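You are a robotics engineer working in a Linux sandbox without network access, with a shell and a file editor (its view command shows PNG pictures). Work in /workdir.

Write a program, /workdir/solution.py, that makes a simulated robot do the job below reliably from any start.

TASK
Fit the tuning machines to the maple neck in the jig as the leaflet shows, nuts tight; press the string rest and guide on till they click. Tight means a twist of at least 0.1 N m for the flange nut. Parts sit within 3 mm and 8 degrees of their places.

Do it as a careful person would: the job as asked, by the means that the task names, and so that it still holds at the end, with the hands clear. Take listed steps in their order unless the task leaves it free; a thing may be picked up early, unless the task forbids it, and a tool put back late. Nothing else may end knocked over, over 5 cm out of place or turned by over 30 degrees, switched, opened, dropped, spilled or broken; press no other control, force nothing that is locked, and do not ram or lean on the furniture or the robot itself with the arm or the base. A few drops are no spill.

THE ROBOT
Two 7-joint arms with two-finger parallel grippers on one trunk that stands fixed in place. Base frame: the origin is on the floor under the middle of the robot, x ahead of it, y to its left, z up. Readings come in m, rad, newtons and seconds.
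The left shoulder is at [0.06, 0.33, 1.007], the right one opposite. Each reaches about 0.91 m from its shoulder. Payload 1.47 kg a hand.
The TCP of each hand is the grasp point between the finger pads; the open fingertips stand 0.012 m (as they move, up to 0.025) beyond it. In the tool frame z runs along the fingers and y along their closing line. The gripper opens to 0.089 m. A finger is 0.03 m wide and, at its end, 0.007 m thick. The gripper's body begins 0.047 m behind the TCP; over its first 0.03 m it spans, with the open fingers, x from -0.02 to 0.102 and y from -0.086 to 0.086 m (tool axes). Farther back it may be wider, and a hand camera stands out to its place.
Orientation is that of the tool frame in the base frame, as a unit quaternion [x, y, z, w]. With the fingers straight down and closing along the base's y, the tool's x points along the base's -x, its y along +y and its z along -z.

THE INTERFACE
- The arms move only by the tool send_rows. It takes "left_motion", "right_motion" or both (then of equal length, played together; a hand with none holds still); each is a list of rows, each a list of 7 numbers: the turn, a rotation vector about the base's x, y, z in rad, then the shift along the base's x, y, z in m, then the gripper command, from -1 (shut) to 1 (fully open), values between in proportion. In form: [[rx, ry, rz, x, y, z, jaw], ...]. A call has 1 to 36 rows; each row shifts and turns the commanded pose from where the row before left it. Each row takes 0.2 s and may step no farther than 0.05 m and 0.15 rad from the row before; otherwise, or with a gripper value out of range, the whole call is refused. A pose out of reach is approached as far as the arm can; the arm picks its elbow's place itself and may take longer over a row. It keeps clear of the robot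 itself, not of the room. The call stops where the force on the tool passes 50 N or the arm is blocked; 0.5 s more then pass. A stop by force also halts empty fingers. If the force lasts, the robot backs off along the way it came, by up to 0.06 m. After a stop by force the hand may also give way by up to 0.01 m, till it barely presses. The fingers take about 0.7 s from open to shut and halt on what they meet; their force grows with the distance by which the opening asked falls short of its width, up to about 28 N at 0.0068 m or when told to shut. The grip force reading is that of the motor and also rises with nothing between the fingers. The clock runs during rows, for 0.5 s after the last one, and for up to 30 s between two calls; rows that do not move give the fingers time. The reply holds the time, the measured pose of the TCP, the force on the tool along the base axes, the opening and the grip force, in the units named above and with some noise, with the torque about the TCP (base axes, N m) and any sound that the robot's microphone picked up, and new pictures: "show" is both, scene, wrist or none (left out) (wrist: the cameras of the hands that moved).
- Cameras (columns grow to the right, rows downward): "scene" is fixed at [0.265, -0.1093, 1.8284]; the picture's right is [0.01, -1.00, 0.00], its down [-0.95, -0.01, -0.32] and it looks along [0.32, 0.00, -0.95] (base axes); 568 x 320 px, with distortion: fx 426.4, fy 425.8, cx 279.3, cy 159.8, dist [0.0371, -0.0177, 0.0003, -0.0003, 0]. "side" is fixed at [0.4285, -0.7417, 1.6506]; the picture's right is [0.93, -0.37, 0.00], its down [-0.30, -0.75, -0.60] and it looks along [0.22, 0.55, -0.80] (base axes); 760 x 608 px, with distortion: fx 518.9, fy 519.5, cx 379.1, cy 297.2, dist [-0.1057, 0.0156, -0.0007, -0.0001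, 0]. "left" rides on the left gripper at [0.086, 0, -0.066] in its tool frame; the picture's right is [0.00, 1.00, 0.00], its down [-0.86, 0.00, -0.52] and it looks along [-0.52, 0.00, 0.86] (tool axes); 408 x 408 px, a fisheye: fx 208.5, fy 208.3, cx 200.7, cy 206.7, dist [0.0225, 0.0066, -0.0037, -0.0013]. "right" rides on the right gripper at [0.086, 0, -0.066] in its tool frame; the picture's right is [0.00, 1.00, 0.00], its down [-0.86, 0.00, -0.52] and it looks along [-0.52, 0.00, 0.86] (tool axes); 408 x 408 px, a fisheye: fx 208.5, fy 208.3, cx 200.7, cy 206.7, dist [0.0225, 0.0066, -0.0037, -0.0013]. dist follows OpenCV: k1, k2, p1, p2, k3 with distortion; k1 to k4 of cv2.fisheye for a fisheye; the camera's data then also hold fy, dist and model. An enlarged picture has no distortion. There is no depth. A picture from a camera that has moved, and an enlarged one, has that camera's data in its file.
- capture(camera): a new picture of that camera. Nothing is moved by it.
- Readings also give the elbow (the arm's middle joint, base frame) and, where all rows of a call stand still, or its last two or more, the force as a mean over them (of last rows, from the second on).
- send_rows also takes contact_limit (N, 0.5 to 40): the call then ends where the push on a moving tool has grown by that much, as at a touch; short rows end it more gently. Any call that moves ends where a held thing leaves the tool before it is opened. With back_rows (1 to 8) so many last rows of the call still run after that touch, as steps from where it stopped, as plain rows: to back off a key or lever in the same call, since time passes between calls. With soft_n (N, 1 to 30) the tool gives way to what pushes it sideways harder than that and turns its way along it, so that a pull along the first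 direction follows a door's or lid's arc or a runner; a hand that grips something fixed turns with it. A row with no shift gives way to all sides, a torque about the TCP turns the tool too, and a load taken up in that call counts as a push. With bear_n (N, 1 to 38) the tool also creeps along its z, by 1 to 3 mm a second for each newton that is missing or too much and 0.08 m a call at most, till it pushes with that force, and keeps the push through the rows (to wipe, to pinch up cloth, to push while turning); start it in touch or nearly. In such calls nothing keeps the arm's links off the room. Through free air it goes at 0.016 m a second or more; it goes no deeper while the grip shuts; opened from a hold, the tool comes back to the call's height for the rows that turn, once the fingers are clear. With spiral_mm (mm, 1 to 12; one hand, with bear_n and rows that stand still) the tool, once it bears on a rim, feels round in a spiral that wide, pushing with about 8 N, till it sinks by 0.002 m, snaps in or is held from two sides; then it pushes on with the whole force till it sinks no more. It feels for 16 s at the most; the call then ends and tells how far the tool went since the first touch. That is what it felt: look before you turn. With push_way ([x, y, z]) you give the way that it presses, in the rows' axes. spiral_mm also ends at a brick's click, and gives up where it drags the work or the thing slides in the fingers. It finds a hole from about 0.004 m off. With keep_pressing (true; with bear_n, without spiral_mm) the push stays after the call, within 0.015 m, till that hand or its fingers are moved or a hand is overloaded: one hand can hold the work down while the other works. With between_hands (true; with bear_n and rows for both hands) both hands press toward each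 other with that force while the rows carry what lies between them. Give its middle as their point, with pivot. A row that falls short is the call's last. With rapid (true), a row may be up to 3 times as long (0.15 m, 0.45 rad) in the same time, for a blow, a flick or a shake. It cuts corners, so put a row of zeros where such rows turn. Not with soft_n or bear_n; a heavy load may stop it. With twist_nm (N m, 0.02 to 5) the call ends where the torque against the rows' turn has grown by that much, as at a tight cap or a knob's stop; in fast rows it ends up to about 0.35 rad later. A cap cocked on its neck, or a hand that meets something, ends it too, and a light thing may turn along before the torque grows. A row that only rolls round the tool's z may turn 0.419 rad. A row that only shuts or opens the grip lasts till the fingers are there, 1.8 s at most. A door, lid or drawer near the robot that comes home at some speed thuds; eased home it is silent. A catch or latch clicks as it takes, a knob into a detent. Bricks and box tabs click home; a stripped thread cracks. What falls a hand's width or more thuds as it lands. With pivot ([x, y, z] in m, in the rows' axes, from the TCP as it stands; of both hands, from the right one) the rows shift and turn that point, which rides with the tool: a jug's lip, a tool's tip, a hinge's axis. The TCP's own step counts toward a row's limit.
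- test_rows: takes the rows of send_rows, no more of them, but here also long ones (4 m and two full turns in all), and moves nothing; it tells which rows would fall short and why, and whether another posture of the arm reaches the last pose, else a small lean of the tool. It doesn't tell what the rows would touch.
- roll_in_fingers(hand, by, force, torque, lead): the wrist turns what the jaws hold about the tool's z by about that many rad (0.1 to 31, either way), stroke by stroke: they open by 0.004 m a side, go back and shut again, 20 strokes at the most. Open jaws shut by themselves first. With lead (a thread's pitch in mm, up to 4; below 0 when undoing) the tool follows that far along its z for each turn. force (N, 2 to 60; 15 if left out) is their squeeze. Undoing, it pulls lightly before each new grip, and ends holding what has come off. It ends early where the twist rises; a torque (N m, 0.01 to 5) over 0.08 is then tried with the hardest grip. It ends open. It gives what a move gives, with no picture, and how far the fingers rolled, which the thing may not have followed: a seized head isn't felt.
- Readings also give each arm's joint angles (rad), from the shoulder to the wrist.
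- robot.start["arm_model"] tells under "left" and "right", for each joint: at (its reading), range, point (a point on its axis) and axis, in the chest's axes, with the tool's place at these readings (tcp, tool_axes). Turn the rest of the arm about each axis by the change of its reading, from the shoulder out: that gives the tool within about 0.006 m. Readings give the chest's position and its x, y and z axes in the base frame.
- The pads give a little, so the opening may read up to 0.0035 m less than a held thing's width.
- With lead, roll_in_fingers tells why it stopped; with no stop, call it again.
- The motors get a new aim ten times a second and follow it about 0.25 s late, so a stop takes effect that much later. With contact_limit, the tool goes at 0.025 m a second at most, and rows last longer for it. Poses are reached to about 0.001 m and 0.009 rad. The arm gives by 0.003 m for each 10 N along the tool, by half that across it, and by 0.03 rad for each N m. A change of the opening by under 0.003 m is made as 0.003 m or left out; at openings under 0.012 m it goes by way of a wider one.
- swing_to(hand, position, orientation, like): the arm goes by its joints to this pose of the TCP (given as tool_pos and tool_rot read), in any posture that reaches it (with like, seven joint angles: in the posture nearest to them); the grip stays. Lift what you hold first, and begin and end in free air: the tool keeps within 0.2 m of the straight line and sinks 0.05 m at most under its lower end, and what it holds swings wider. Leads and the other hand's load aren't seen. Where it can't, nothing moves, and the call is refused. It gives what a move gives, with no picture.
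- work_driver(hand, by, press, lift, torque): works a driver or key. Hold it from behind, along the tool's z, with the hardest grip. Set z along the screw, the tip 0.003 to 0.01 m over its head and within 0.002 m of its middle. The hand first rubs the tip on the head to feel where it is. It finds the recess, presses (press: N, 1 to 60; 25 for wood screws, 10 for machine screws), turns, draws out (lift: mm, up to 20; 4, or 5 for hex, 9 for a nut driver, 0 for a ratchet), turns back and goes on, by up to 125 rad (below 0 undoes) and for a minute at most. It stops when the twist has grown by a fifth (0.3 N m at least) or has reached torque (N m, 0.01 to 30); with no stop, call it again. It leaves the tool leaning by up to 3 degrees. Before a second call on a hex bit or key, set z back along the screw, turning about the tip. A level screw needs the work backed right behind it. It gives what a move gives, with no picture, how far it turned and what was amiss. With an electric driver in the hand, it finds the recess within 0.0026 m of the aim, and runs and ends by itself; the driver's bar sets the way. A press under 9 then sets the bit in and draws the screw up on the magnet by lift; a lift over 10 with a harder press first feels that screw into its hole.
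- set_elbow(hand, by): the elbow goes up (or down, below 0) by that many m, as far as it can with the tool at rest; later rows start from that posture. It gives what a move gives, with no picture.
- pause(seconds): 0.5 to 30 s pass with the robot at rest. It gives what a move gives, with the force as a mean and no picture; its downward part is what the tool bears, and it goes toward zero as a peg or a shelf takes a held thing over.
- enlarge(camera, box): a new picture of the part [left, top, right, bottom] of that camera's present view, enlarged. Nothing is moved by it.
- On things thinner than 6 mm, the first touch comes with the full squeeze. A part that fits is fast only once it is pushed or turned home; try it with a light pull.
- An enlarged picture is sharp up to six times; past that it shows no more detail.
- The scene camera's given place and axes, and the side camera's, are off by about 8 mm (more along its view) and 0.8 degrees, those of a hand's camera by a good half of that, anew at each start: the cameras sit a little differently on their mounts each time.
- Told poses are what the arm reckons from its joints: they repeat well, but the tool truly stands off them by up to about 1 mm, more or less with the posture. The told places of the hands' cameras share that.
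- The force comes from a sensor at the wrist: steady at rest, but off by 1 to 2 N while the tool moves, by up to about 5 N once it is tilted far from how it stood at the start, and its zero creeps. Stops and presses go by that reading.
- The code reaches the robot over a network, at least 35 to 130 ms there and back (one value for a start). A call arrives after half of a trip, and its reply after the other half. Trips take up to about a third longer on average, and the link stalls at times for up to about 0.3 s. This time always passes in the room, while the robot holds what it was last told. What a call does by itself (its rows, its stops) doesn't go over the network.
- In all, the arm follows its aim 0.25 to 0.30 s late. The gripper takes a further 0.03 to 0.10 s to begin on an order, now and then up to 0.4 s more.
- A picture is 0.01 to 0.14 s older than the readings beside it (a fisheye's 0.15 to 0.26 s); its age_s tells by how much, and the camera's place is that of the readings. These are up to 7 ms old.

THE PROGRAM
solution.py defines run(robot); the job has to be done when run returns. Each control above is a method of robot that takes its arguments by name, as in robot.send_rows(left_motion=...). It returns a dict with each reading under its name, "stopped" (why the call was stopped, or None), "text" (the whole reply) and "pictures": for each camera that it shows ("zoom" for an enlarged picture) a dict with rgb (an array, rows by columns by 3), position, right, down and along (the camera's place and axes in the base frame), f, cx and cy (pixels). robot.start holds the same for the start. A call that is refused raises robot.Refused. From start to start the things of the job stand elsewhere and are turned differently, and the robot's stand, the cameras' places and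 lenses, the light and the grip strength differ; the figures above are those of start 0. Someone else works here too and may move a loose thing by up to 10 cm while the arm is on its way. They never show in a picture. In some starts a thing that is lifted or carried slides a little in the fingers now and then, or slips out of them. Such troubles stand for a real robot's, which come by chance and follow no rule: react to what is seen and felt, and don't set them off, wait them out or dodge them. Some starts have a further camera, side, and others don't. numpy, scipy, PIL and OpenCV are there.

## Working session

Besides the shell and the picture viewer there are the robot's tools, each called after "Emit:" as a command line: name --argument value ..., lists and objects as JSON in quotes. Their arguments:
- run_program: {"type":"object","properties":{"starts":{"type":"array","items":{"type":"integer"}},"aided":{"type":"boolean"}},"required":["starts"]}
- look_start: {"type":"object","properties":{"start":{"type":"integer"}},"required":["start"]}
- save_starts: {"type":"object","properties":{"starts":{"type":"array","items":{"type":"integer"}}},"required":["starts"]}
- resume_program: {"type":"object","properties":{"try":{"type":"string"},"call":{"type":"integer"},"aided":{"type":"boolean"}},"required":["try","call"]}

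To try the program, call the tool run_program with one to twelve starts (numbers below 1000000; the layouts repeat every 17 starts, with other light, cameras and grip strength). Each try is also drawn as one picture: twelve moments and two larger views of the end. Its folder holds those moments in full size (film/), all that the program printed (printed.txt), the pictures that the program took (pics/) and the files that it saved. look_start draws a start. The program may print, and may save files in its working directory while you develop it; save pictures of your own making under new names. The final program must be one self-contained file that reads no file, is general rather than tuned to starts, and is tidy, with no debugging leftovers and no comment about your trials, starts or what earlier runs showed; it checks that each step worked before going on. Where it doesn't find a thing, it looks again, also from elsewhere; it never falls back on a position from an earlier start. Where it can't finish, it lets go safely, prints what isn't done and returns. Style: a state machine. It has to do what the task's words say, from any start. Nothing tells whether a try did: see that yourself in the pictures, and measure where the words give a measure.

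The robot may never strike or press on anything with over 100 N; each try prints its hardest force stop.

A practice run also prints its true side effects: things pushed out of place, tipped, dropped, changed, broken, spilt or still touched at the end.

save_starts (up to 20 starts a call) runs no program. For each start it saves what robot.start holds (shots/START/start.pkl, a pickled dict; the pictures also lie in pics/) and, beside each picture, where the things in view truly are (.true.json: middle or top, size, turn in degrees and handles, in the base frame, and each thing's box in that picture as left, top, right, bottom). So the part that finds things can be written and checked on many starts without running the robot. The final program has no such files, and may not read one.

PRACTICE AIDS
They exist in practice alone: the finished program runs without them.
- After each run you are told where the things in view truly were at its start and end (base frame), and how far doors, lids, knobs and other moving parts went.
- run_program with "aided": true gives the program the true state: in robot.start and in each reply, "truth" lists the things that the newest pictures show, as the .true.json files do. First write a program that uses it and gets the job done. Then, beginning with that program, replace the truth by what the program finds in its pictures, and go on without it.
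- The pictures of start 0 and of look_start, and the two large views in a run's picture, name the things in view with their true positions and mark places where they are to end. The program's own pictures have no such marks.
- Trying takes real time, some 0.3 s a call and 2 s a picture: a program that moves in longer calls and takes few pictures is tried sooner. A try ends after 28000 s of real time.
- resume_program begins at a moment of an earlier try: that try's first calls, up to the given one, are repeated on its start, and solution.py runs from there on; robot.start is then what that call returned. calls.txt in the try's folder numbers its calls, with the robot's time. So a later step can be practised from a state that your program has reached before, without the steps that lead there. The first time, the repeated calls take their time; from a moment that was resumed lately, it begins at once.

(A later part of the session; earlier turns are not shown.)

Emit:
run_program --starts '[68,69,71,72,74,75,76,77,78,80,81,83]' --aided true

```text
start 68: the program ran to its end; ended at 2174 s after 1141 calls; force stops 0; side effects: none; picture: runs/034_start68/film.png
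truly, at the start (base frame, m): tuning machine middle [0.752, 0.276, 0.781], turned -84.0 degrees; tuning machine middle [0.752, 0.205, 0.781], turned -98.0 degrees; tuning machine middle [0.752, 0.139, 0.781], turned -87.0 degrees; tuning machine middle [0.669, 0.271, 0.781], turned -165.0 degrees; tuning machine middle [0.682, 0.189, 0.781], turned -81.0 degrees; tuning machine middle [0.666, 0.127, 0.781], turned 145.0 degrees; maple neck middle [0.587, -0.273, 0.784], turned -90.0 degrees; flange nut middle [0.613, 0.29, 0.763], turned -90.0 degrees; flange nut middle [0.613, 0.244, 0.763], turned -73.0 degrees; flange nut middle [0.613, 0.198, 0.763], turned -56.0 degrees; flange nut middle [0.567, 0.27, 0.763], turned -39.0 degrees; flange nut middle [0.554, 0.227, 0.763], turned 79.0 degrees; flange nut middle [0.587, 0.153, 0.763], turned -38.0 degrees; bone string rest middle [0.531, 0.172, 0.762], turned 152.0 degrees; string guide middle [0.596, 0.111, 0.765], turned -173.0 degrees; neck kit board middle [0.665, -0.14, 0.76], turned -90.0 degrees
truly, at the end (base frame, m): tuning machine middle [0.68, 0.001, 0.796], turned 88.0 degrees; tuning machine middle [0.758, -0.04, 0.796], turned -93.0 degrees; tuning machine middle [0.758, -0.08, 0.796], turned -92.0 degrees; tuning machine middle [0.68, -0.039, 0.796], turned 87.0 degrees; tuning machine middle [0.758, 0.0, 0.796], turned -93.0 degrees; tuning machine middle [0.68, -0.079, 0.796], turned 87.0 degrees; maple neck middle [0.719, -0.272, 0.799], turned -90.0 degrees; flange nut middle [0.743, 0.0, 0.804], turned -171.0 degrees; flange nut middle [0.695, -0.04, 0.804], turned -97.0 degrees; flange nut middle [0.695, -0.08, 0.804], turned -41.0 degrees; flange nut middle [0.743, -0.04, 0.804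], turned -55.0 degrees; flange nut middle [0.743, -0.08, 0.804], turned 66.0 degrees; flange nut middle [0.695, 0.0, 0.804], turned -39.0 degrees; bone string rest middle [0.719, -0.138, 0.812], turned 89.0 degrees; string guide middle [0.719, -0.106, 0.806], turned 120.0 degrees; neck jig middle [0.719, -0.27, 0.776], turned -90.0 degrees
Done

start 69: the program ran to its end; ended at 1821 s after 889 calls; force stops 0; side effects: red guitar is still touched; picture: runs/034_start69/film.png
truly, at the start (base frame, m): tuning machine middle [0.412, 0.19, 0.781], turned -19.0 degrees; tuning machine middle [0.561, 0.222, 0.781], turned 150.0 degrees; tuning machine middle [0.564, 0.291, 0.781], turned -6.0 degrees; tuning machine middle [0.482, 0.254, 0.781], turned -94.0 degrees; tuning machine middle [0.479, 0.215, 0.781], turned 87.0 degrees; tuning machine middle [0.488, 0.092, 0.781], turned 27.0 degrees; maple neck middle [0.387, -0.273, 0.784], turned -90.0 degrees; flange nut middle [0.514, 0.328, 0.758], turned 52.0 degrees; flange nut middle [0.5, 0.157, 0.763], turned -139.0 degrees; flange nut middle [0.42, 0.14, 0.763], turned 13.0 degrees; flange nut middle [0.4, 0.283, 0.763], turned 82.0 degrees; flange nut middle [0.351, 0.245, 0.763], turned -124.0 degrees; flange nut middle [0.343, 0.181, 0.763], turned 176.0 degrees; bone string rest middle [0.333, 0.129, 0.762], turned 174.0 degrees; string guide middle [0.387, 0.132, 0.765], turned -90.0 degrees; neck kit board middle [0.465, -0.14, 0.76], turned -90.0 degrees
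truly, at the end (base frame, m): tuning machine middle [0.559, -0.081, 0.796], turned -93.0 degrees; tuning machine middle [0.481, -0.04, 0.796], turned 87.0 degrees; tuning machine middle [0.559, -0.001, 0.796], turned -93.0 degrees; tuning machine middle [0.559, -0.041, 0.796], turned -92.0 degrees; tuning machine middle [0.481, -0.08, 0.796], turned 87.0 degrees; tuning machine middle [0.481, 0.0, 0.796], turned 87.0 degrees; maple neck middle [0.52, -0.274, 0.799], turned -90.0 degrees; flange nut middle [0.496, 0.0, 0.804], turned -131.0 degrees; flange nut middle [0.544, -0.08, 0.804], turned -144.0 degrees; flange nut middle [0.544, -0.04, 0.804], turned 18.0 degrees; flange nut middle [0.496, -0.08, 0.804], turned 33.0 degrees; flange nut middle [0.544, 0.0, 0.804], turned -132.0 degrees; flange nut middle [0.496, -0.04, 0.804], turned 157.0 degrees; bone string rest middle [0.44, 0.063, 0.762], turned 168.0 degrees; string guide middle [0.387, 0.132, 0.765], turned -90.0 degrees; neck kit board middle [0.465, -0.14, 0.76], turned -90.0 degrees
 208 c119 v37 TROUBLE the tuner has shifted in the fingers
 676 c368 v107 TROUBLE what the left hand held has slipped out
1646 c793 v132 TROUBLE the string rest does not click in this way up
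1650 c795 v132 ELBOW [0.1001, 0.4119, 1.29]
1654 c797 v132 ELBOW [0.065, 0.4139, 1.2919]
1710 c828 v137 TROUBLE the left arm was stopped on its way: stopped in row 3 (left hand): 
1723 c836 v137 TROUBLE the left arm was stopped on its way: stopped in row 3 (left hand): 
1726 c838 v137 ELBOW [0.067, 0.421, 1.2898]
1728 c843 v141 TROUBLE no string rest is to be seen
1813 c884 v147 TROUBLE the left arm was stopped on its way: stopped in row 8 (left hand): 
Not done: fit_rest: the left arm was stopped on its way: stopped in row 8 (left hand): the arm was blocked; the commanded pose is now the measured one

start 71: the program ran to its end; ended at 1722 s after 832 calls; force stops 0; side effects: none; picture: runs/034_start71/film.png
truly, at the start (base frame, m): tuning machine middle [0.683, 0.275, 0.781], turned -156.0 degrees; tuning machine middle [0.628, 0.206, 0.781], turned -101.0 degrees; tuning machine middle [0.652, 0.14, 0.781], turned -87.0 degrees; tuning machine middle [0.535, 0.274, 0.781], turned -98.0 degrees; tuning machine middle [0.574, 0.182, 0.781], turned -168.0 degrees; tuning machine middle [0.543, 0.11, 0.781], turned -159.0 degrees; maple neck middle [0.487, -0.273, 0.784], turned -90.0 degrees; flange nut middle [0.598, 0.306, 0.763], turned 44.0 degrees; flange nut middle [0.448, 0.171, 0.763], turned 134.0 degrees; flange nut middle [0.529, 0.205, 0.763], turned -112.0 degrees; flange nut middle [0.607, 0.252, 0.763], turned 169.0 degrees; flange nut middle [0.483, 0.272, 0.763], turned -143.0 degrees; flange nut middle [0.515, 0.158, 0.763], turned -173.0 degrees; bone string rest middle [0.462, 0.08, 0.762], turned 58.0 degrees; string guide middle [0.679, 0.071, 0.765], turned 130.0 degrees; neck kit board middle [0.565, -0.14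, 0.76], turned -90.0 degrees
truly, at the end (base frame, m): tuning machine middle [0.581, -0.04, 0.796], turned 88.0 degrees; tuning machine middle [0.659, -0.081, 0.796], turned -92.0 degrees; tuning machine middle [0.659, -0.041, 0.796], turned -92.0 degrees; tuning machine middle [0.581, 0.0, 0.796], turned 87.0 degrees; tuning machine middle [0.581, -0.08, 0.796], turned 88.0 degrees; tuning machine middle [0.659, -0.001, 0.796], turned -93.0 degrees; maple neck middle [0.621, -0.273, 0.799], turned -90.0 degrees; flange nut middle [0.596, -0.04, 0.804], turned -12.0 degrees; flange nut middle [0.596, 0.0, 0.804], turned 110.0 degrees; flange nut middle [0.644, -0.08, 0.804], turned -100.0 degrees; flange nut middle [0.644, -0.04, 0.804], turned 106.0 degrees; flange nut middle [0.596, -0.081, 0.804], turned 167.0 degrees; flange nut middle [0.644, 0.0, 0.804], turned 170.0 degrees; bone string rest middle [0.62, -0.138, 0.812], turned 92.0 degrees; string guide middle [0.62, -0.107, 0.806], turned -5.0 degrees; neck jig middle [0.62, -0.27, 0.776], turned -90.0 degrees
1554 c748 v118 TROUBLE the string rest does not click in this way up
Done

start 72: the program ran to its end; ended at 1518 s after 752 calls; force stops 0; side effects: none; picture: runs/034_start72/film.png
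truly, at the start (base frame, m): tuning machine middle [0.552, 0.326, 0.781], turned -84.0 degrees; tuning machine middle [0.552, 0.255, 0.781], turned -98.0 degrees; tuning machine middle [0.567, 0.192, 0.781], turned 122.0 degrees; tuning machine middle [0.486, 0.314, 0.781], turned 115.0 degrees; tuning machine middle [0.482, 0.239, 0.781], turned -81.0 degrees; tuning machine middle [0.448, 0.179, 0.781], turned 31.0 degrees; maple neck middle [0.387, -0.223, 0.784], turned -90.0 degrees; flange nut middle [0.331, 0.35, 0.763], turned 151.0 degrees; flange nut middle [0.413, 0.294, 0.763], turned -73.0 degrees; flange nut middle [0.413, 0.248, 0.763], turned -56.0 degrees; flange nut middle [0.357, 0.314, 0.763], turned 54.0 degrees; flange nut middle [0.367, 0.274, 0.763], turned -22.0 degrees; flange nut middle [0.367, 0.228, 0.763], turned -5.0 degrees; bone string rest middle [0.352, 0.125, 0.762], turned 9.0 degrees; string guide middle [0.505, 0.184, 0.765], turned 20.0 degrees; neck kit board middle [0.465, -0.09, 0.76], turned -90.0 degrees
truly, at the end (base frame, m): tuning machine middle [0.559, 0.01, 0.796], turned -92.0 degrees; tuning machine middle [0.559, -0.03, 0.796], turned -92.0 degrees; tuning machine middle [0.481, -0.029, 0.796], turned 88.0 degrees; tuning machine middle [0.481, 0.011, 0.796], turned 88.0 degrees; tuning machine middle [0.559, 0.05, 0.796], turned -91.0 degrees; tuning machine middle [0.481, 0.051, 0.796], turned 87.0 degrees; maple neck middle [0.522, -0.223, 0.799], turned -89.0 degrees; flange nut middle [0.496, 0.05, 0.804], turned 106.0 degrees; flange nut middle [0.544, 0.01, 0.804], turned -128.0 degrees; flange nut middle [0.544, -0.03, 0.804], turned -71.0 degrees; flange nut middle [0.544, 0.05, 0.804], turned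 -12.0 degrees; flange nut middle [0.496, 0.01, 0.804], turned -71.0 degrees; flange nut middle [0.496, -0.03, 0.804], turned -39.0 degrees; bone string rest middle [0.521, -0.088, 0.812], turned 90.0 degrees; string guide middle [0.521, -0.057, 0.806], turned -39.0 degrees; neck jig middle [0.52, -0.22, 0.776], turned -90.0 degrees
Done

start 74: the program ran to its end; ended at 1465 s after 734 calls; force stops 0; side effects: none; picture: runs/034_start74/film.png
truly, at the start (base frame, m): tuning machine middle [0.735, 0.366, 0.781], turned -35.0 degrees; tuning machine middle [0.704, 0.304, 0.781], turned -48.0 degrees; tuning machine middle [0.732, 0.253, 0.781], turned -88.0 degrees; tuning machine middle [0.632, 0.354, 0.781], turned -94.0 degrees; tuning machine middle [0.622, 0.281, 0.781], turned 30.0 degrees; tuning machine middle [0.734, 0.182, 0.781], turned -80.0 degrees; maple neck middle [0.537, -0.173, 0.784], turned -90.0 degrees; flange nut middle [0.473, 0.282, 0.759], turned 43.0 degrees; flange nut middle [0.563, 0.344, 0.763], turned -73.0 degrees; flange nut middle [0.569, 0.26, 0.763], turned -30.0 degrees; flange nut middle [0.517, 0.37, 0.763], turned -39.0 degrees; flange nut middle [0.517, 0.324, 0.763], turned -22.0 degrees; flange nut middle [0.517, 0.242, 0.763], turned -35.0 degrees; bone string rest middle [0.54, 0.188, 0.765], turned -90.0 degrees; string guide middle [0.653, 0.219, 0.765], turned 74.0 degrees; neck kit board middle [0.615, -0.04, 0.76], turned -90.0 degrees
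truly, at the end (base frame, m): tuning machine middle [0.63, 0.101, 0.796], turned 90.0 degrees; tuning machine middle [0.708, 0.02, 0.796], turned -90.0 degrees; tuning machine middle [0.708, 0.1, 0.796], turned -92.0 degrees; tuning machine middle [0.708, 0.06, 0.796], turned -92.0 degrees; tuning machine middle [0.63, 0.02, 0.796], turned 90.0 degrees; tuning machine middle [0.63, 0.061, 0.796], turned 88.0 degrees; maple neck middle [0.667, -0.173, 0.799], turned -90.0 degrees; flange nut middle [0.645, 0.101, 0.804], turned 7.0 degrees; flange nut middle [0.693, 0.1, 0.804], turned -111.0 degrees; flange nut middle [0.693, 0.02, 0.804], turned -35.0 degrees; flange nut middle [0.645, 0.02, 0.804], turned -68.0 degrees; flange nut middle [0.645, 0.06, 0.804], turned -76.0 degrees; flange nut middle [0.693, 0.06, 0.804], turned -70.0 degrees; bone string rest middle [0.669, -0.038, 0.812], turned -90.0 degrees; string guide middle [0.669, -0.007, 0.806], turned -1.0 degrees; neck jig middle [0.669, -0.17, 0.776], turned -90.0 degrees
 283 c155 v52 TROUBLE something is in the way of the left hand
Done

start 75: the program ran to its end; ended at 1820 s after 902 calls; force stops 0; side effects: none; picture: runs/034_start75/film.png
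truly, at the start (base frame, m): tuning machine middle [0.652, 0.277, 0.781], turned -84.0 degrees; tuning machine middle [0.675, 0.231, 0.781], turned -110.0 degrees; tuning machine middle [0.652, 0.14, 0.781], turned -87.0 degrees; tuning machine middle [0.585, 0.255, 0.781], turned 173.0 degrees; tuning machine middle [0.61, 0.19, 0.781], turned 104.0 degrees; tuning machine middle [0.55, 0.08, 0.781], turned -68.0 degrees; maple neck middle [0.487, -0.273, 0.784], turned -90.0 degrees; flange nut middle [0.519, 0.311, 0.763], turned 86.0 degrees; flange nut middle [0.548, 0.209, 0.763], turned -176.0 degrees; flange nut middle [0.513, 0.198, 0.763], turned -56.0 degrees; flange nut middle [0.467, 0.27, 0.763], turned -39.0 degrees; flange nut middle [0.467, 0.224, 0.763], turned -22.0 degrees; flange nut middle [0.467, 0.178, 0.763], turned -5.0 degrees; bone string rest middle [0.694, 0.091, 0.762], turned 35.0 degrees; string guide middle [0.487, 0.11, 0.765], turned 111.0 degrees; parcel middle [0.742, 0.42, 0.785], turned -90.0 degrees
truly, at the end (base frame, m): tuning machine middle [0.66, -0.04, 0.796], turned -92.0 degrees; tuning machine middle [0.66, 0.0, 0.796], turned -92.0 degrees; tuning machine middle [0.66, -0.08, 0.796], turned -90.0 degrees; tuning machine middle [0.582, -0.039, 0.796], turned 87.0 degrees; tuning machine middle [0.582, -0.079, 0.796], turned 89.0 degrees; tuning machine middle [0.582, 0.001, 0.796], turned 88.0 degrees; maple neck middle [0.621, -0.273, 0.799], turned -90.0 degrees; flange nut middle [0.597, -0.04, 0.804], turned 47.0 degrees; flange nut middle [0.645, -0.08, 0.804], turned -157.0 degrees; flange nut middle [0.645, -0.039, 0.804], turned -75.0 degrees; flange nut middle [0.645, 0.001, 0.804], turned -40.0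 degrees; flange nut middle [0.597, 0.0, 0.804], turned -70.0 degrees; flange nut middle [0.597, -0.079, 0.804], turned -8.0 degrees; bone string rest middle [0.621, -0.138, 0.812], turned 90.0 degrees; string guide middle [0.621, -0.107, 0.806], turned 51.0 degrees; neck jig middle [0.62, -0.27, 0.776], turned -90.0 degrees
 248 c131 v40 TROUBLE the tuner does not go into its nest
1508 c741 v127 TROUBLE the string rest is not between the fingers
1535 c756 v132 TROUBLE what the left hand held has slipped out
1659 c817 v138 TROUBLE the string rest does not click in this way up
Done

start 76: the program ran to its end; ended at 389 s after 217 calls; force stops 0; side effects: none; picture: runs/034_start76/film.png
truly, at the start (base frame, m): tuning machine middle [0.647, 0.276, 0.781], turned 125.0 degrees; tuning machine middle [0.652, 0.217, 0.781], turned 63.0 degrees; tuning machine middle [0.642, 0.142, 0.781], turned 45.0 degrees; tuning machine middle [0.582, 0.254, 0.781], turned -94.0 degrees; tuning machine middle [0.584, 0.135, 0.781], turned -176.0 degrees; tuning machine middle [0.533, 0.129, 0.781], turned 128.0 degrees; maple neck middle [0.487, -0.273, 0.784], turned -90.0 degrees; flange nut middle [0.45, 0.317, 0.763], turned -153.0 degrees; flange nut middle [0.531, 0.18, 0.763], turned -91.0 degrees; flange nut middle [0.485, 0.178, 0.763], turned 52.0 degrees; flange nut middle [0.467, 0.27, 0.763], turned -39.0 degrees; flange nut middle [0.467, 0.224, 0.763], turned -22.0 degrees; flange nut middle [0.448, 0.167, 0.763], turned 125.0 degrees; bone string rest middle [0.435, 0.124, 0.762], turned 136.0 degrees; string guide middle [0.618, 0.069, 0.765], turned -72.0 degrees; neck kit board middle [0.565, -0.14, 0.76], turned -90.0 degrees
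truly, at the end (base frame, m): tuning machine middle [0.659, 0.0, 0.796], turned -90.0 degrees; tuning machine middle [0.733, 0.198, 0.761], turned 31.0 degrees; tuning machine middle [0.581, -0.04, 0.796], turned 90.0 degrees; tuning machine middle [0.659, -0.08, 0.796], turned -90.0 degrees; tuning machine middle [0.659, -0.04, 0.796], turned -89.0 degrees; tuning machine middle [0.581, -0.08, 0.796], turned 90.0 degrees; maple neck middle [0.487, -0.273, 0.784], turned -90.0 degrees; flange nut middle [0.45, 0.317, 0.763], turned -153.0 degrees; flange nut middle [0.531, 0.18, 0.763], turned -91.0 degrees; flange nut middle [0.485, 0.178, 0.763], turned 52.0 degrees; flange nut middle [0.467, 0.27, 0.763], turned -39.0 degrees; flange nut middle [0.467, 0.224, 0.763], turned -22.0 degrees; flange nut middle [0.448, 0.167, 0.763], turned 125.0 degrees; bone string rest middle [0.435, 0.124, 0.762], turned 136.0 degrees; string guide middle [0.618, 0.069, 0.765], turned -72.0 degrees; neck jig middle [0.62, -0.27, 0.776], turned -90.0 degrees
 119 c62 v20 TROUBLE something is in the way of the left hand
 280 c154 v49 TROUBLE what the left hand held has slipped out
 380 c209 v69 TROUBLE no tuner is to be seen
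 380 c213 v73 TROUBLE no tuner is to be seen
 380 c217 v77 TROUBLE no tuner is to be seen
Not done: fit_tuner: no tuner is to be seen

start 77: the program ran to its end; ended at 323 s after 184 calls; force stops 0; side effects: none; picture: runs/034_start77/film.png
truly, at the start (base frame, m): tuning machine middle [0.689, 0.322, 0.781], turned -8.0 degrees; tuning machine middle [0.725, 0.255, 0.781], turned -56.0 degrees; tuning machine middle [0.702, 0.189, 0.781], turned -87.0 degrees; tuning machine middle [0.632, 0.304, 0.781], turned -94.0 degrees; tuning machine middle [0.626, 0.242, 0.781], turned 10.0 degrees; tuning machine middle [0.758, 0.136, 0.781], turned -76.0 degrees; maple neck middle [0.537, -0.223, 0.784], turned -90.0 degrees; flange nut middle [0.474, 0.298, 0.759], turned -86.0 degrees; flange nut middle [0.551, 0.322, 0.763], turned -101.0 degrees; flange nut middle [0.563, 0.248, 0.763], turned -56.0 degrees; flange nut middle [0.587, 0.199, 0.763], turned 62.0 degrees; flange nut middle [0.517, 0.274, 0.763], turned -22.0 degrees; flange nut middle [0.5, 0.195, 0.763], turned 28.0 degrees; bone string rest middle [0.54, 0.138, 0.765], turned -90.0 degrees; string guide middle [0.632, 0.116, 0.765], turned -63.0 degrees; neck kit board middle [0.615, -0.09, 0.76], turned -90.0 degrees
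truly, at the end (base frame, m): tuning machine middle [0.709, -0.03, 0.796], turned -90.0 degrees; tuning machine middle [0.631, 0.009, 0.796], turned 90.0 degrees; tuning machine middle [0.709, 0.009, 0.796], turned -90.0 degrees; tuning machine middle [0.631, -0.031, 0.796], turned 91.0 degrees; tuning machine middle [0.709, 0.05, 0.796], turned -90.0 degrees; tuning machine middle [0.758, 0.136, 0.781], turned -76.0 degrees; maple neck middle [0.537, -0.223, 0.784], turned -90.0 degrees; flange nut middle [0.474, 0.298, 0.759], turned -85.0 degrees; flange nut middle [0.551, 0.322, 0.763], turned -101.0 degrees; flange nut middle [0.563, 0.248, 0.763], turned -56.0 degrees; flange nut middle [0.587, 0.199, 0.763], turned 62.0 degrees; flange nut middle [0.517, 0.274, 0.763], turned -22.0 degrees; flange nut middle [0.5, 0.195, 0.763], turned 28.0 degrees; bone string rest middle [0.54, 0.138, 0.765], turned -90.0 degrees; string guide middle [0.632, 0.116, 0.765], turned -63.0 degrees; neck jig middle [0.67, -0.22, 0.776], turned -90.0 degrees
 306 c168 v59 TROUBLE no tuner is to be seen
 306 c172 v63 TROUBLE no tuner is to be seen
 306 c176 v67 TROUBLE no tuner is to be seen
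 306 c180 v71 TROUBLE no tuner is to be seen
 306 c184 v75 TROUBLE no tuner is to be seen
Not done: fit_tuner: no tuner is to be seen

start 78: the program ran to its end; ended at 1695 s after 836 calls; force stops 0; side effects: none; picture: runs/034_start78/film.png
truly, at the start (base frame, m): tuning machine middle [0.619, 0.363, 0.781], turned 170.0 degrees; tuning machine middle [0.618, 0.301, 0.781], turned 176.0 degrees; tuning machine middle [0.602, 0.24, 0.781], turned -87.0 degrees; tuning machine middle [0.532, 0.354, 0.781], turned -94.0 degrees; tuning machine middle [0.563, 0.303, 0.781], turned -12.0 degrees; tuning machine middle [0.393, 0.257, 0.781], turned -127.0 degrees; maple neck middle [0.437, -0.173, 0.784], turned -90.0 degrees; flange nut middle [0.517, 0.405, 0.763], turned 29.0 degrees; flange nut middle [0.463, 0.344, 0.763], turned -73.0 degrees; flange nut middle [0.463, 0.298, 0.763], turned -56.0 degrees; flange nut middle [0.417, 0.37, 0.763], turned -39.0 degrees; flange nut middle [0.417, 0.324, 0.763], turned -22.0 degrees; flange nut middle [0.449, 0.249, 0.763], turned 142.0 degrees; bone string rest middle [0.465, 0.173, 0.762], turned 175.0 degrees; string guide middle [0.541, 0.172, 0.765], turned -85.0 degrees; neck kit board middle [0.515, -0.04, 0.76], turned -90.0 degrees
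truly, at the end (base frame, m): tuning machine middle [0.53, 0.061, 0.796], turned 87.0 degrees; tuning machine middle [0.53, 0.02, 0.796], turned 88.0 degrees; tuning machine middle [0.608, 0.019, 0.796], turned -92.0 degrees; tuning machine middle [0.608, 0.099, 0.796], turned -93.0 degrees; tuning machine middle [0.608, 0.059, 0.796], turned -93.0 degrees; tuning machine middle [0.53, 0.101, 0.796], turned 87.0 degrees; maple neck middle [0.568, -0.173, 0.799], turned -90.0 degrees; flange nut middle [0.545, 0.1, 0.804], turned -10.0 degrees; flange nut middle [0.545, 0.02, 0.804], turned -128.0 degrees; flange nut middle [0.593, 0.1, 0.804], turned -70.0 degrees; flange nut middle [0.593, 0.06, 0.804], turned -42.0 degrees; flange nut middle [0.545, 0.06, 0.804], turned -74.0 degrees; flange nut middle [0.593, 0.02, 0.804], turned 108.0 degrees; bone string rest middle [0.569, -0.038, 0.812], turned 90.0 degrees; string guide middle [0.569, -0.007, 0.806], turned -85.0 degrees; neck jig middle [0.569, -0.17, 0.776], turned -90.0 degrees
1544 c758 v118 TROUBLE the string rest does not click in this way up
Done

start 80: the program ran to its end; ended at 1761 s after 864 calls; force stops 0; side effects: none; picture: runs/034_start80/film.png
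truly, at the start (base frame, m): tuning machine middle [0.602, 0.327, 0.781], turned -84.0 degrees; tuning machine middle [0.602, 0.255, 0.781], turned -98.0 degrees; tuning machine middle [0.618, 0.202, 0.781], turned -132.0 degrees; tuning machine middle [0.532, 0.304, 0.781], turned -94.0 degrees; tuning machine middle [0.532, 0.239, 0.781], turned -81.0 degrees; tuning machine middle [0.395, 0.133, 0.781], turned 79.0 degrees; maple neck middle [0.437, -0.223, 0.784], turned -90.0 degrees; flange nut middle [0.371, 0.273, 0.758], turned 45.0 degrees; flange nut middle [0.476, 0.204, 0.763], turned -102.0 degrees; flange nut middle [0.459, 0.299, 0.763], turned -149.0 degrees; flange nut middle [0.417, 0.32, 0.763], turned -39.0 degrees; flange nut middle [0.417, 0.274, 0.763], turned -22.0 degrees; flange nut middle [0.438, 0.211, 0.763], turned 90.0 degrees; bone string rest middle [0.53, 0.118, 0.762], turned 70.0 degrees; string guide middle [0.554, 0.162, 0.765], turned -64.0 degrees; parcel middle [0.692, 0.47, 0.785], turned -90.0 degrees
truly, at the end (base frame, m): tuning machine middle [0.531, 0.011, 0.796], turned 87.0 degrees; tuning machine middle [0.609, 0.01, 0.796], turned -93.0 degrees; tuning machine middle [0.531, -0.029, 0.796], turned 87.0 degrees; tuning machine middle [0.609, 0.05, 0.796], turned -93.0 degrees; tuning machine middle [0.609, -0.03, 0.796], turned -92.0 degrees; tuning machine middle [0.531, 0.051, 0.796], turned 88.0 degrees; maple neck middle [0.57, -0.223, 0.799], turned -90.0 degrees; flange nut middle [0.546, 0.05, 0.804], turned -9.0 degrees; flange nut middle [0.594, 0.01, 0.804], turned -133.0 degrees; flange nut middle [0.594, 0.05, 0.804], turned 169.0 degrees; flange nut middle [0.546, -0.03, 0.804], turned -74.0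 degrees; flange nut middle [0.546, 0.01, 0.804], turned -69.0 degrees; flange nut middle [0.594, -0.03, 0.804], turned 46.0 degrees; bone string rest middle [0.57, -0.088, 0.812], turned 90.0 degrees; string guide middle [0.57, -0.057, 0.806], turned -127.0 degrees; neck jig middle [0.57, -0.22, 0.776], turned -90.0 degrees
 498 c270 v81 TROUBLE the nut is not between the fingers
1587 c775 v125 TROUBLE the string rest does not click in this way up
1594 c782 v129 TROUBLE no string rest is to be seen
Done

start 81: the program ran to its end; ended at 1552 s after 784 calls; force stops 0; side effects: none; picture: runs/034_start81/film.png
truly, at the start (base frame, m): tuning machine middle [0.62, 0.27, 0.781], turned 119.0 degrees; tuning machine middle [0.602, 0.205, 0.781], turned -98.0 degrees; tuning machine middle [0.598, 0.155, 0.781], turned 69.0 degrees; tuning machine middle [0.541, 0.266, 0.781], turned 171.0 degrees; tuning machine middle [0.468, 0.156, 0.781], turned 82.0 degrees; tuning machine middle [0.532, 0.117, 0.781], turned -96.0 degrees; maple neck middle [0.437, -0.273, 0.784], turned -90.0 degrees; flange nut middle [0.37, 0.269, 0.754], turned 151.0 degrees; flange nut middle [0.478, 0.275, 0.763], turned -61.0 degrees; flange nut middle [0.48, 0.218, 0.763], turned 86.0 degrees; flange nut middle [0.518, 0.179, 0.763], turned -28.0 degrees; flange nut middle [0.417, 0.224, 0.763], turned -22.0 degrees; flange nut middle [0.421, 0.273, 0.763], turned -118.0 degrees; bone string rest middle [0.531, 0.076, 0.762], turned 52.0 degrees; string guide middle [0.486, 0.096, 0.765], turned 132.0 degrees; neck kit board middle [0.515, -0.14, 0.76], turned -90.0 degrees
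truly, at the end (base frame, m): tuning machine middle [0.531, -0.04, 0.796], turned 87.0 degrees; tuning machine middle [0.609, -0.081, 0.796], turned -92.0 degrees; tuning machine middle [0.531, 0.0, 0.796], turned 87.0 degrees; tuning machine middle [0.531, -0.08, 0.796], turned 87.0 degrees; tuning machine middle [0.609, -0.001, 0.796], turned -93.0 degrees; tuning machine middle [0.609, -0.041, 0.796], turned -93.0 degrees; maple neck middle [0.569, -0.273, 0.799], turned -90.0 degrees; flange nut middle [0.546, -0.04, 0.804], turned 105.0 degrees; flange nut middle [0.594, -0.04, 0.804], turned -75.0 degrees; flange nut middle [0.594, 0.0, 0.804], turned 48.0 degrees; flange nut middle [0.594, -0.08, 0.804], turned -83.0 degrees; flange nut middle [0.546, 0.0, 0.804], turned -70.0 degrees; flange nut middle [0.546, -0.08, 0.804], turned -85.0 degrees; bone string rest middle [0.569, -0.139, 0.812], turned 90.0 degrees; string guide middle [0.569, -0.107, 0.806], turned 74.0 degrees; neck jig middle [0.57, -0.27, 0.776], turned -90.0 degrees
 434 c243 v75 TROUBLE the nut is not where it seemed to be
Done

start 83: the program ran to its end; ended at 1651 s after 798 calls; force stops 0; side effects: none; picture: runs/034_start83/film.png
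truly, at the start (base frame, m): tuning machine middle [0.702, 0.327, 0.781], turned -84.0 degrees; tuning machine middle [0.702, 0.255, 0.781], turned -98.0 degrees; tuning machine middle [0.702, 0.19, 0.781], turned -87.0 degrees; tuning machine middle [0.632, 0.304, 0.781], turned -94.0 degrees; tuning machine middle [0.632, 0.239, 0.781], turned -81.0 degrees; tuning machine middle [0.648, 0.144, 0.781], turned -83.0 degrees; maple neck middle [0.537, -0.223, 0.784], turned -90.0 degrees; flange nut middle [0.494, 0.38, 0.754], turned -47.0 degrees; flange nut middle [0.573, 0.19, 0.763], turned 51.0 degrees; flange nut middle [0.568, 0.279, 0.763], turned -42.0 degrees; flange nut middle [0.502, 0.216, 0.763], turned 55.0 degrees; flange nut middle [0.517, 0.274, 0.763], turned -22.0 degrees; flange nut middle [0.571, 0.243, 0.763], turned 179.0 degrees; bone string rest middle [0.729, 0.128, 0.762], turned -93.0 degrees; string guide middle [0.554, 0.11, 0.765], turned -1.0 degrees; neck kit board middle [0.615, -0.09, 0.76], turned -90.0 degrees
truly, at the end (base frame, m): tuning machine middle [0.632, 0.011, 0.796], turned 87.0 degrees; tuning machine middle [0.71, 0.05, 0.796], turned -93.0 degrees; tuning machine middle [0.71, -0.03, 0.796], turned -92.0 degrees; tuning machine middle [0.632, -0.029, 0.796], turned 87.0 degrees; tuning machine middle [0.71, 0.01, 0.796], turned -92.0 degrees; tuning machine middle [0.632, 0.051, 0.796], turned 87.0 degrees; maple neck middle [0.673, -0.223, 0.799], turned -90.0 degrees; flange nut middle [0.647, 0.05, 0.804], turned -128.0 degrees; flange nut middle [0.695, -0.03, 0.804], turned 67.0 degrees; flange nut middle [0.695, 0.01, 0.804], turned -40.0 degrees; flange nut middle [0.647, -0.03, 0.804], turned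 49.0 degrees; flange nut middle [0.647, 0.01, 0.804], turned -74.0 degrees; flange nut middle [0.695, 0.05, 0.804], turned 169.0 degrees; bone string rest middle [0.672, -0.088, 0.812], turned 90.0 degrees; string guide middle [0.671, -0.057, 0.806], turned 59.0 degrees; neck jig middle [0.67, -0.22, 0.776], turned -90.0 degrees
1510 c724 v119 TROUBLE the string rest does not click in this way up
Done
```

```bash
cd /workdir; ls; wc -l src/*.py dbg.py; cat mk.sh; cat res.sh; ls runs | tail -30
```

```text
ba.py
ba2.py
c5.py
cal5.npy
dims.py
dims2.py
e1.py
e10.py
e11.py
e12.py
e13.py
e14.py
e15.py
e16.py
e17.py
e2.py
e3.py
e4.py
e5.py
e6.py
e7.py
e8.py
e9.py
g1.py
g2.py
g3.py
lib.py
lib0.py
mk.sh
mont.py
pics
res.sh
runs
shots
solution.py
src
start0
t1.py
t2.py
t3.py
t4.py
t5.py
t6.py
tab.py
tr.py
vis0.py
   90 src/00_head.py
  105 src/10_shapes.py
  188 src/20_vision.py
   45 src/25_find.py
  162 src/27_parts.py
  187 src/30_arm.py
  203 src/40_bench.py
  433 src/50_job.py
   85 src/dbg.py
 1498 total
#!/bin/bash
# mk.sh exp.py : development build
cat src/[0-8]*.py src/dbg.py "$@" > solution.py; python3 -c "import ast;ast.parse(open('solution.py').read())"; date
#!/bin/bash
# res.sh runfolder call [extra.py] : build a development solution that resumes there
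f=$(printf 'runs/%s/s%04d.pkl' $1 $2)
echo "RESUME=($2,'$(base64 -w0 $f)')" > /tmp/resume.py
./mk.sh /tmp/resume.py $3
032_start34
032_start35
032_start36
032_start37
032_start38
032_start40
032_start41
032_start42
032_start43
032_start46
032_start49
032_start50
033_start51
033_start52
033_start53
033_start56
033_start57
033_start62
034_start68
034_start69
034_start71
034_start72
034_start74
034_start75
034_start76
034_start77
034_start78
034_start80
034_start81
034_start83wc: dbg.py: No such file or directory
```

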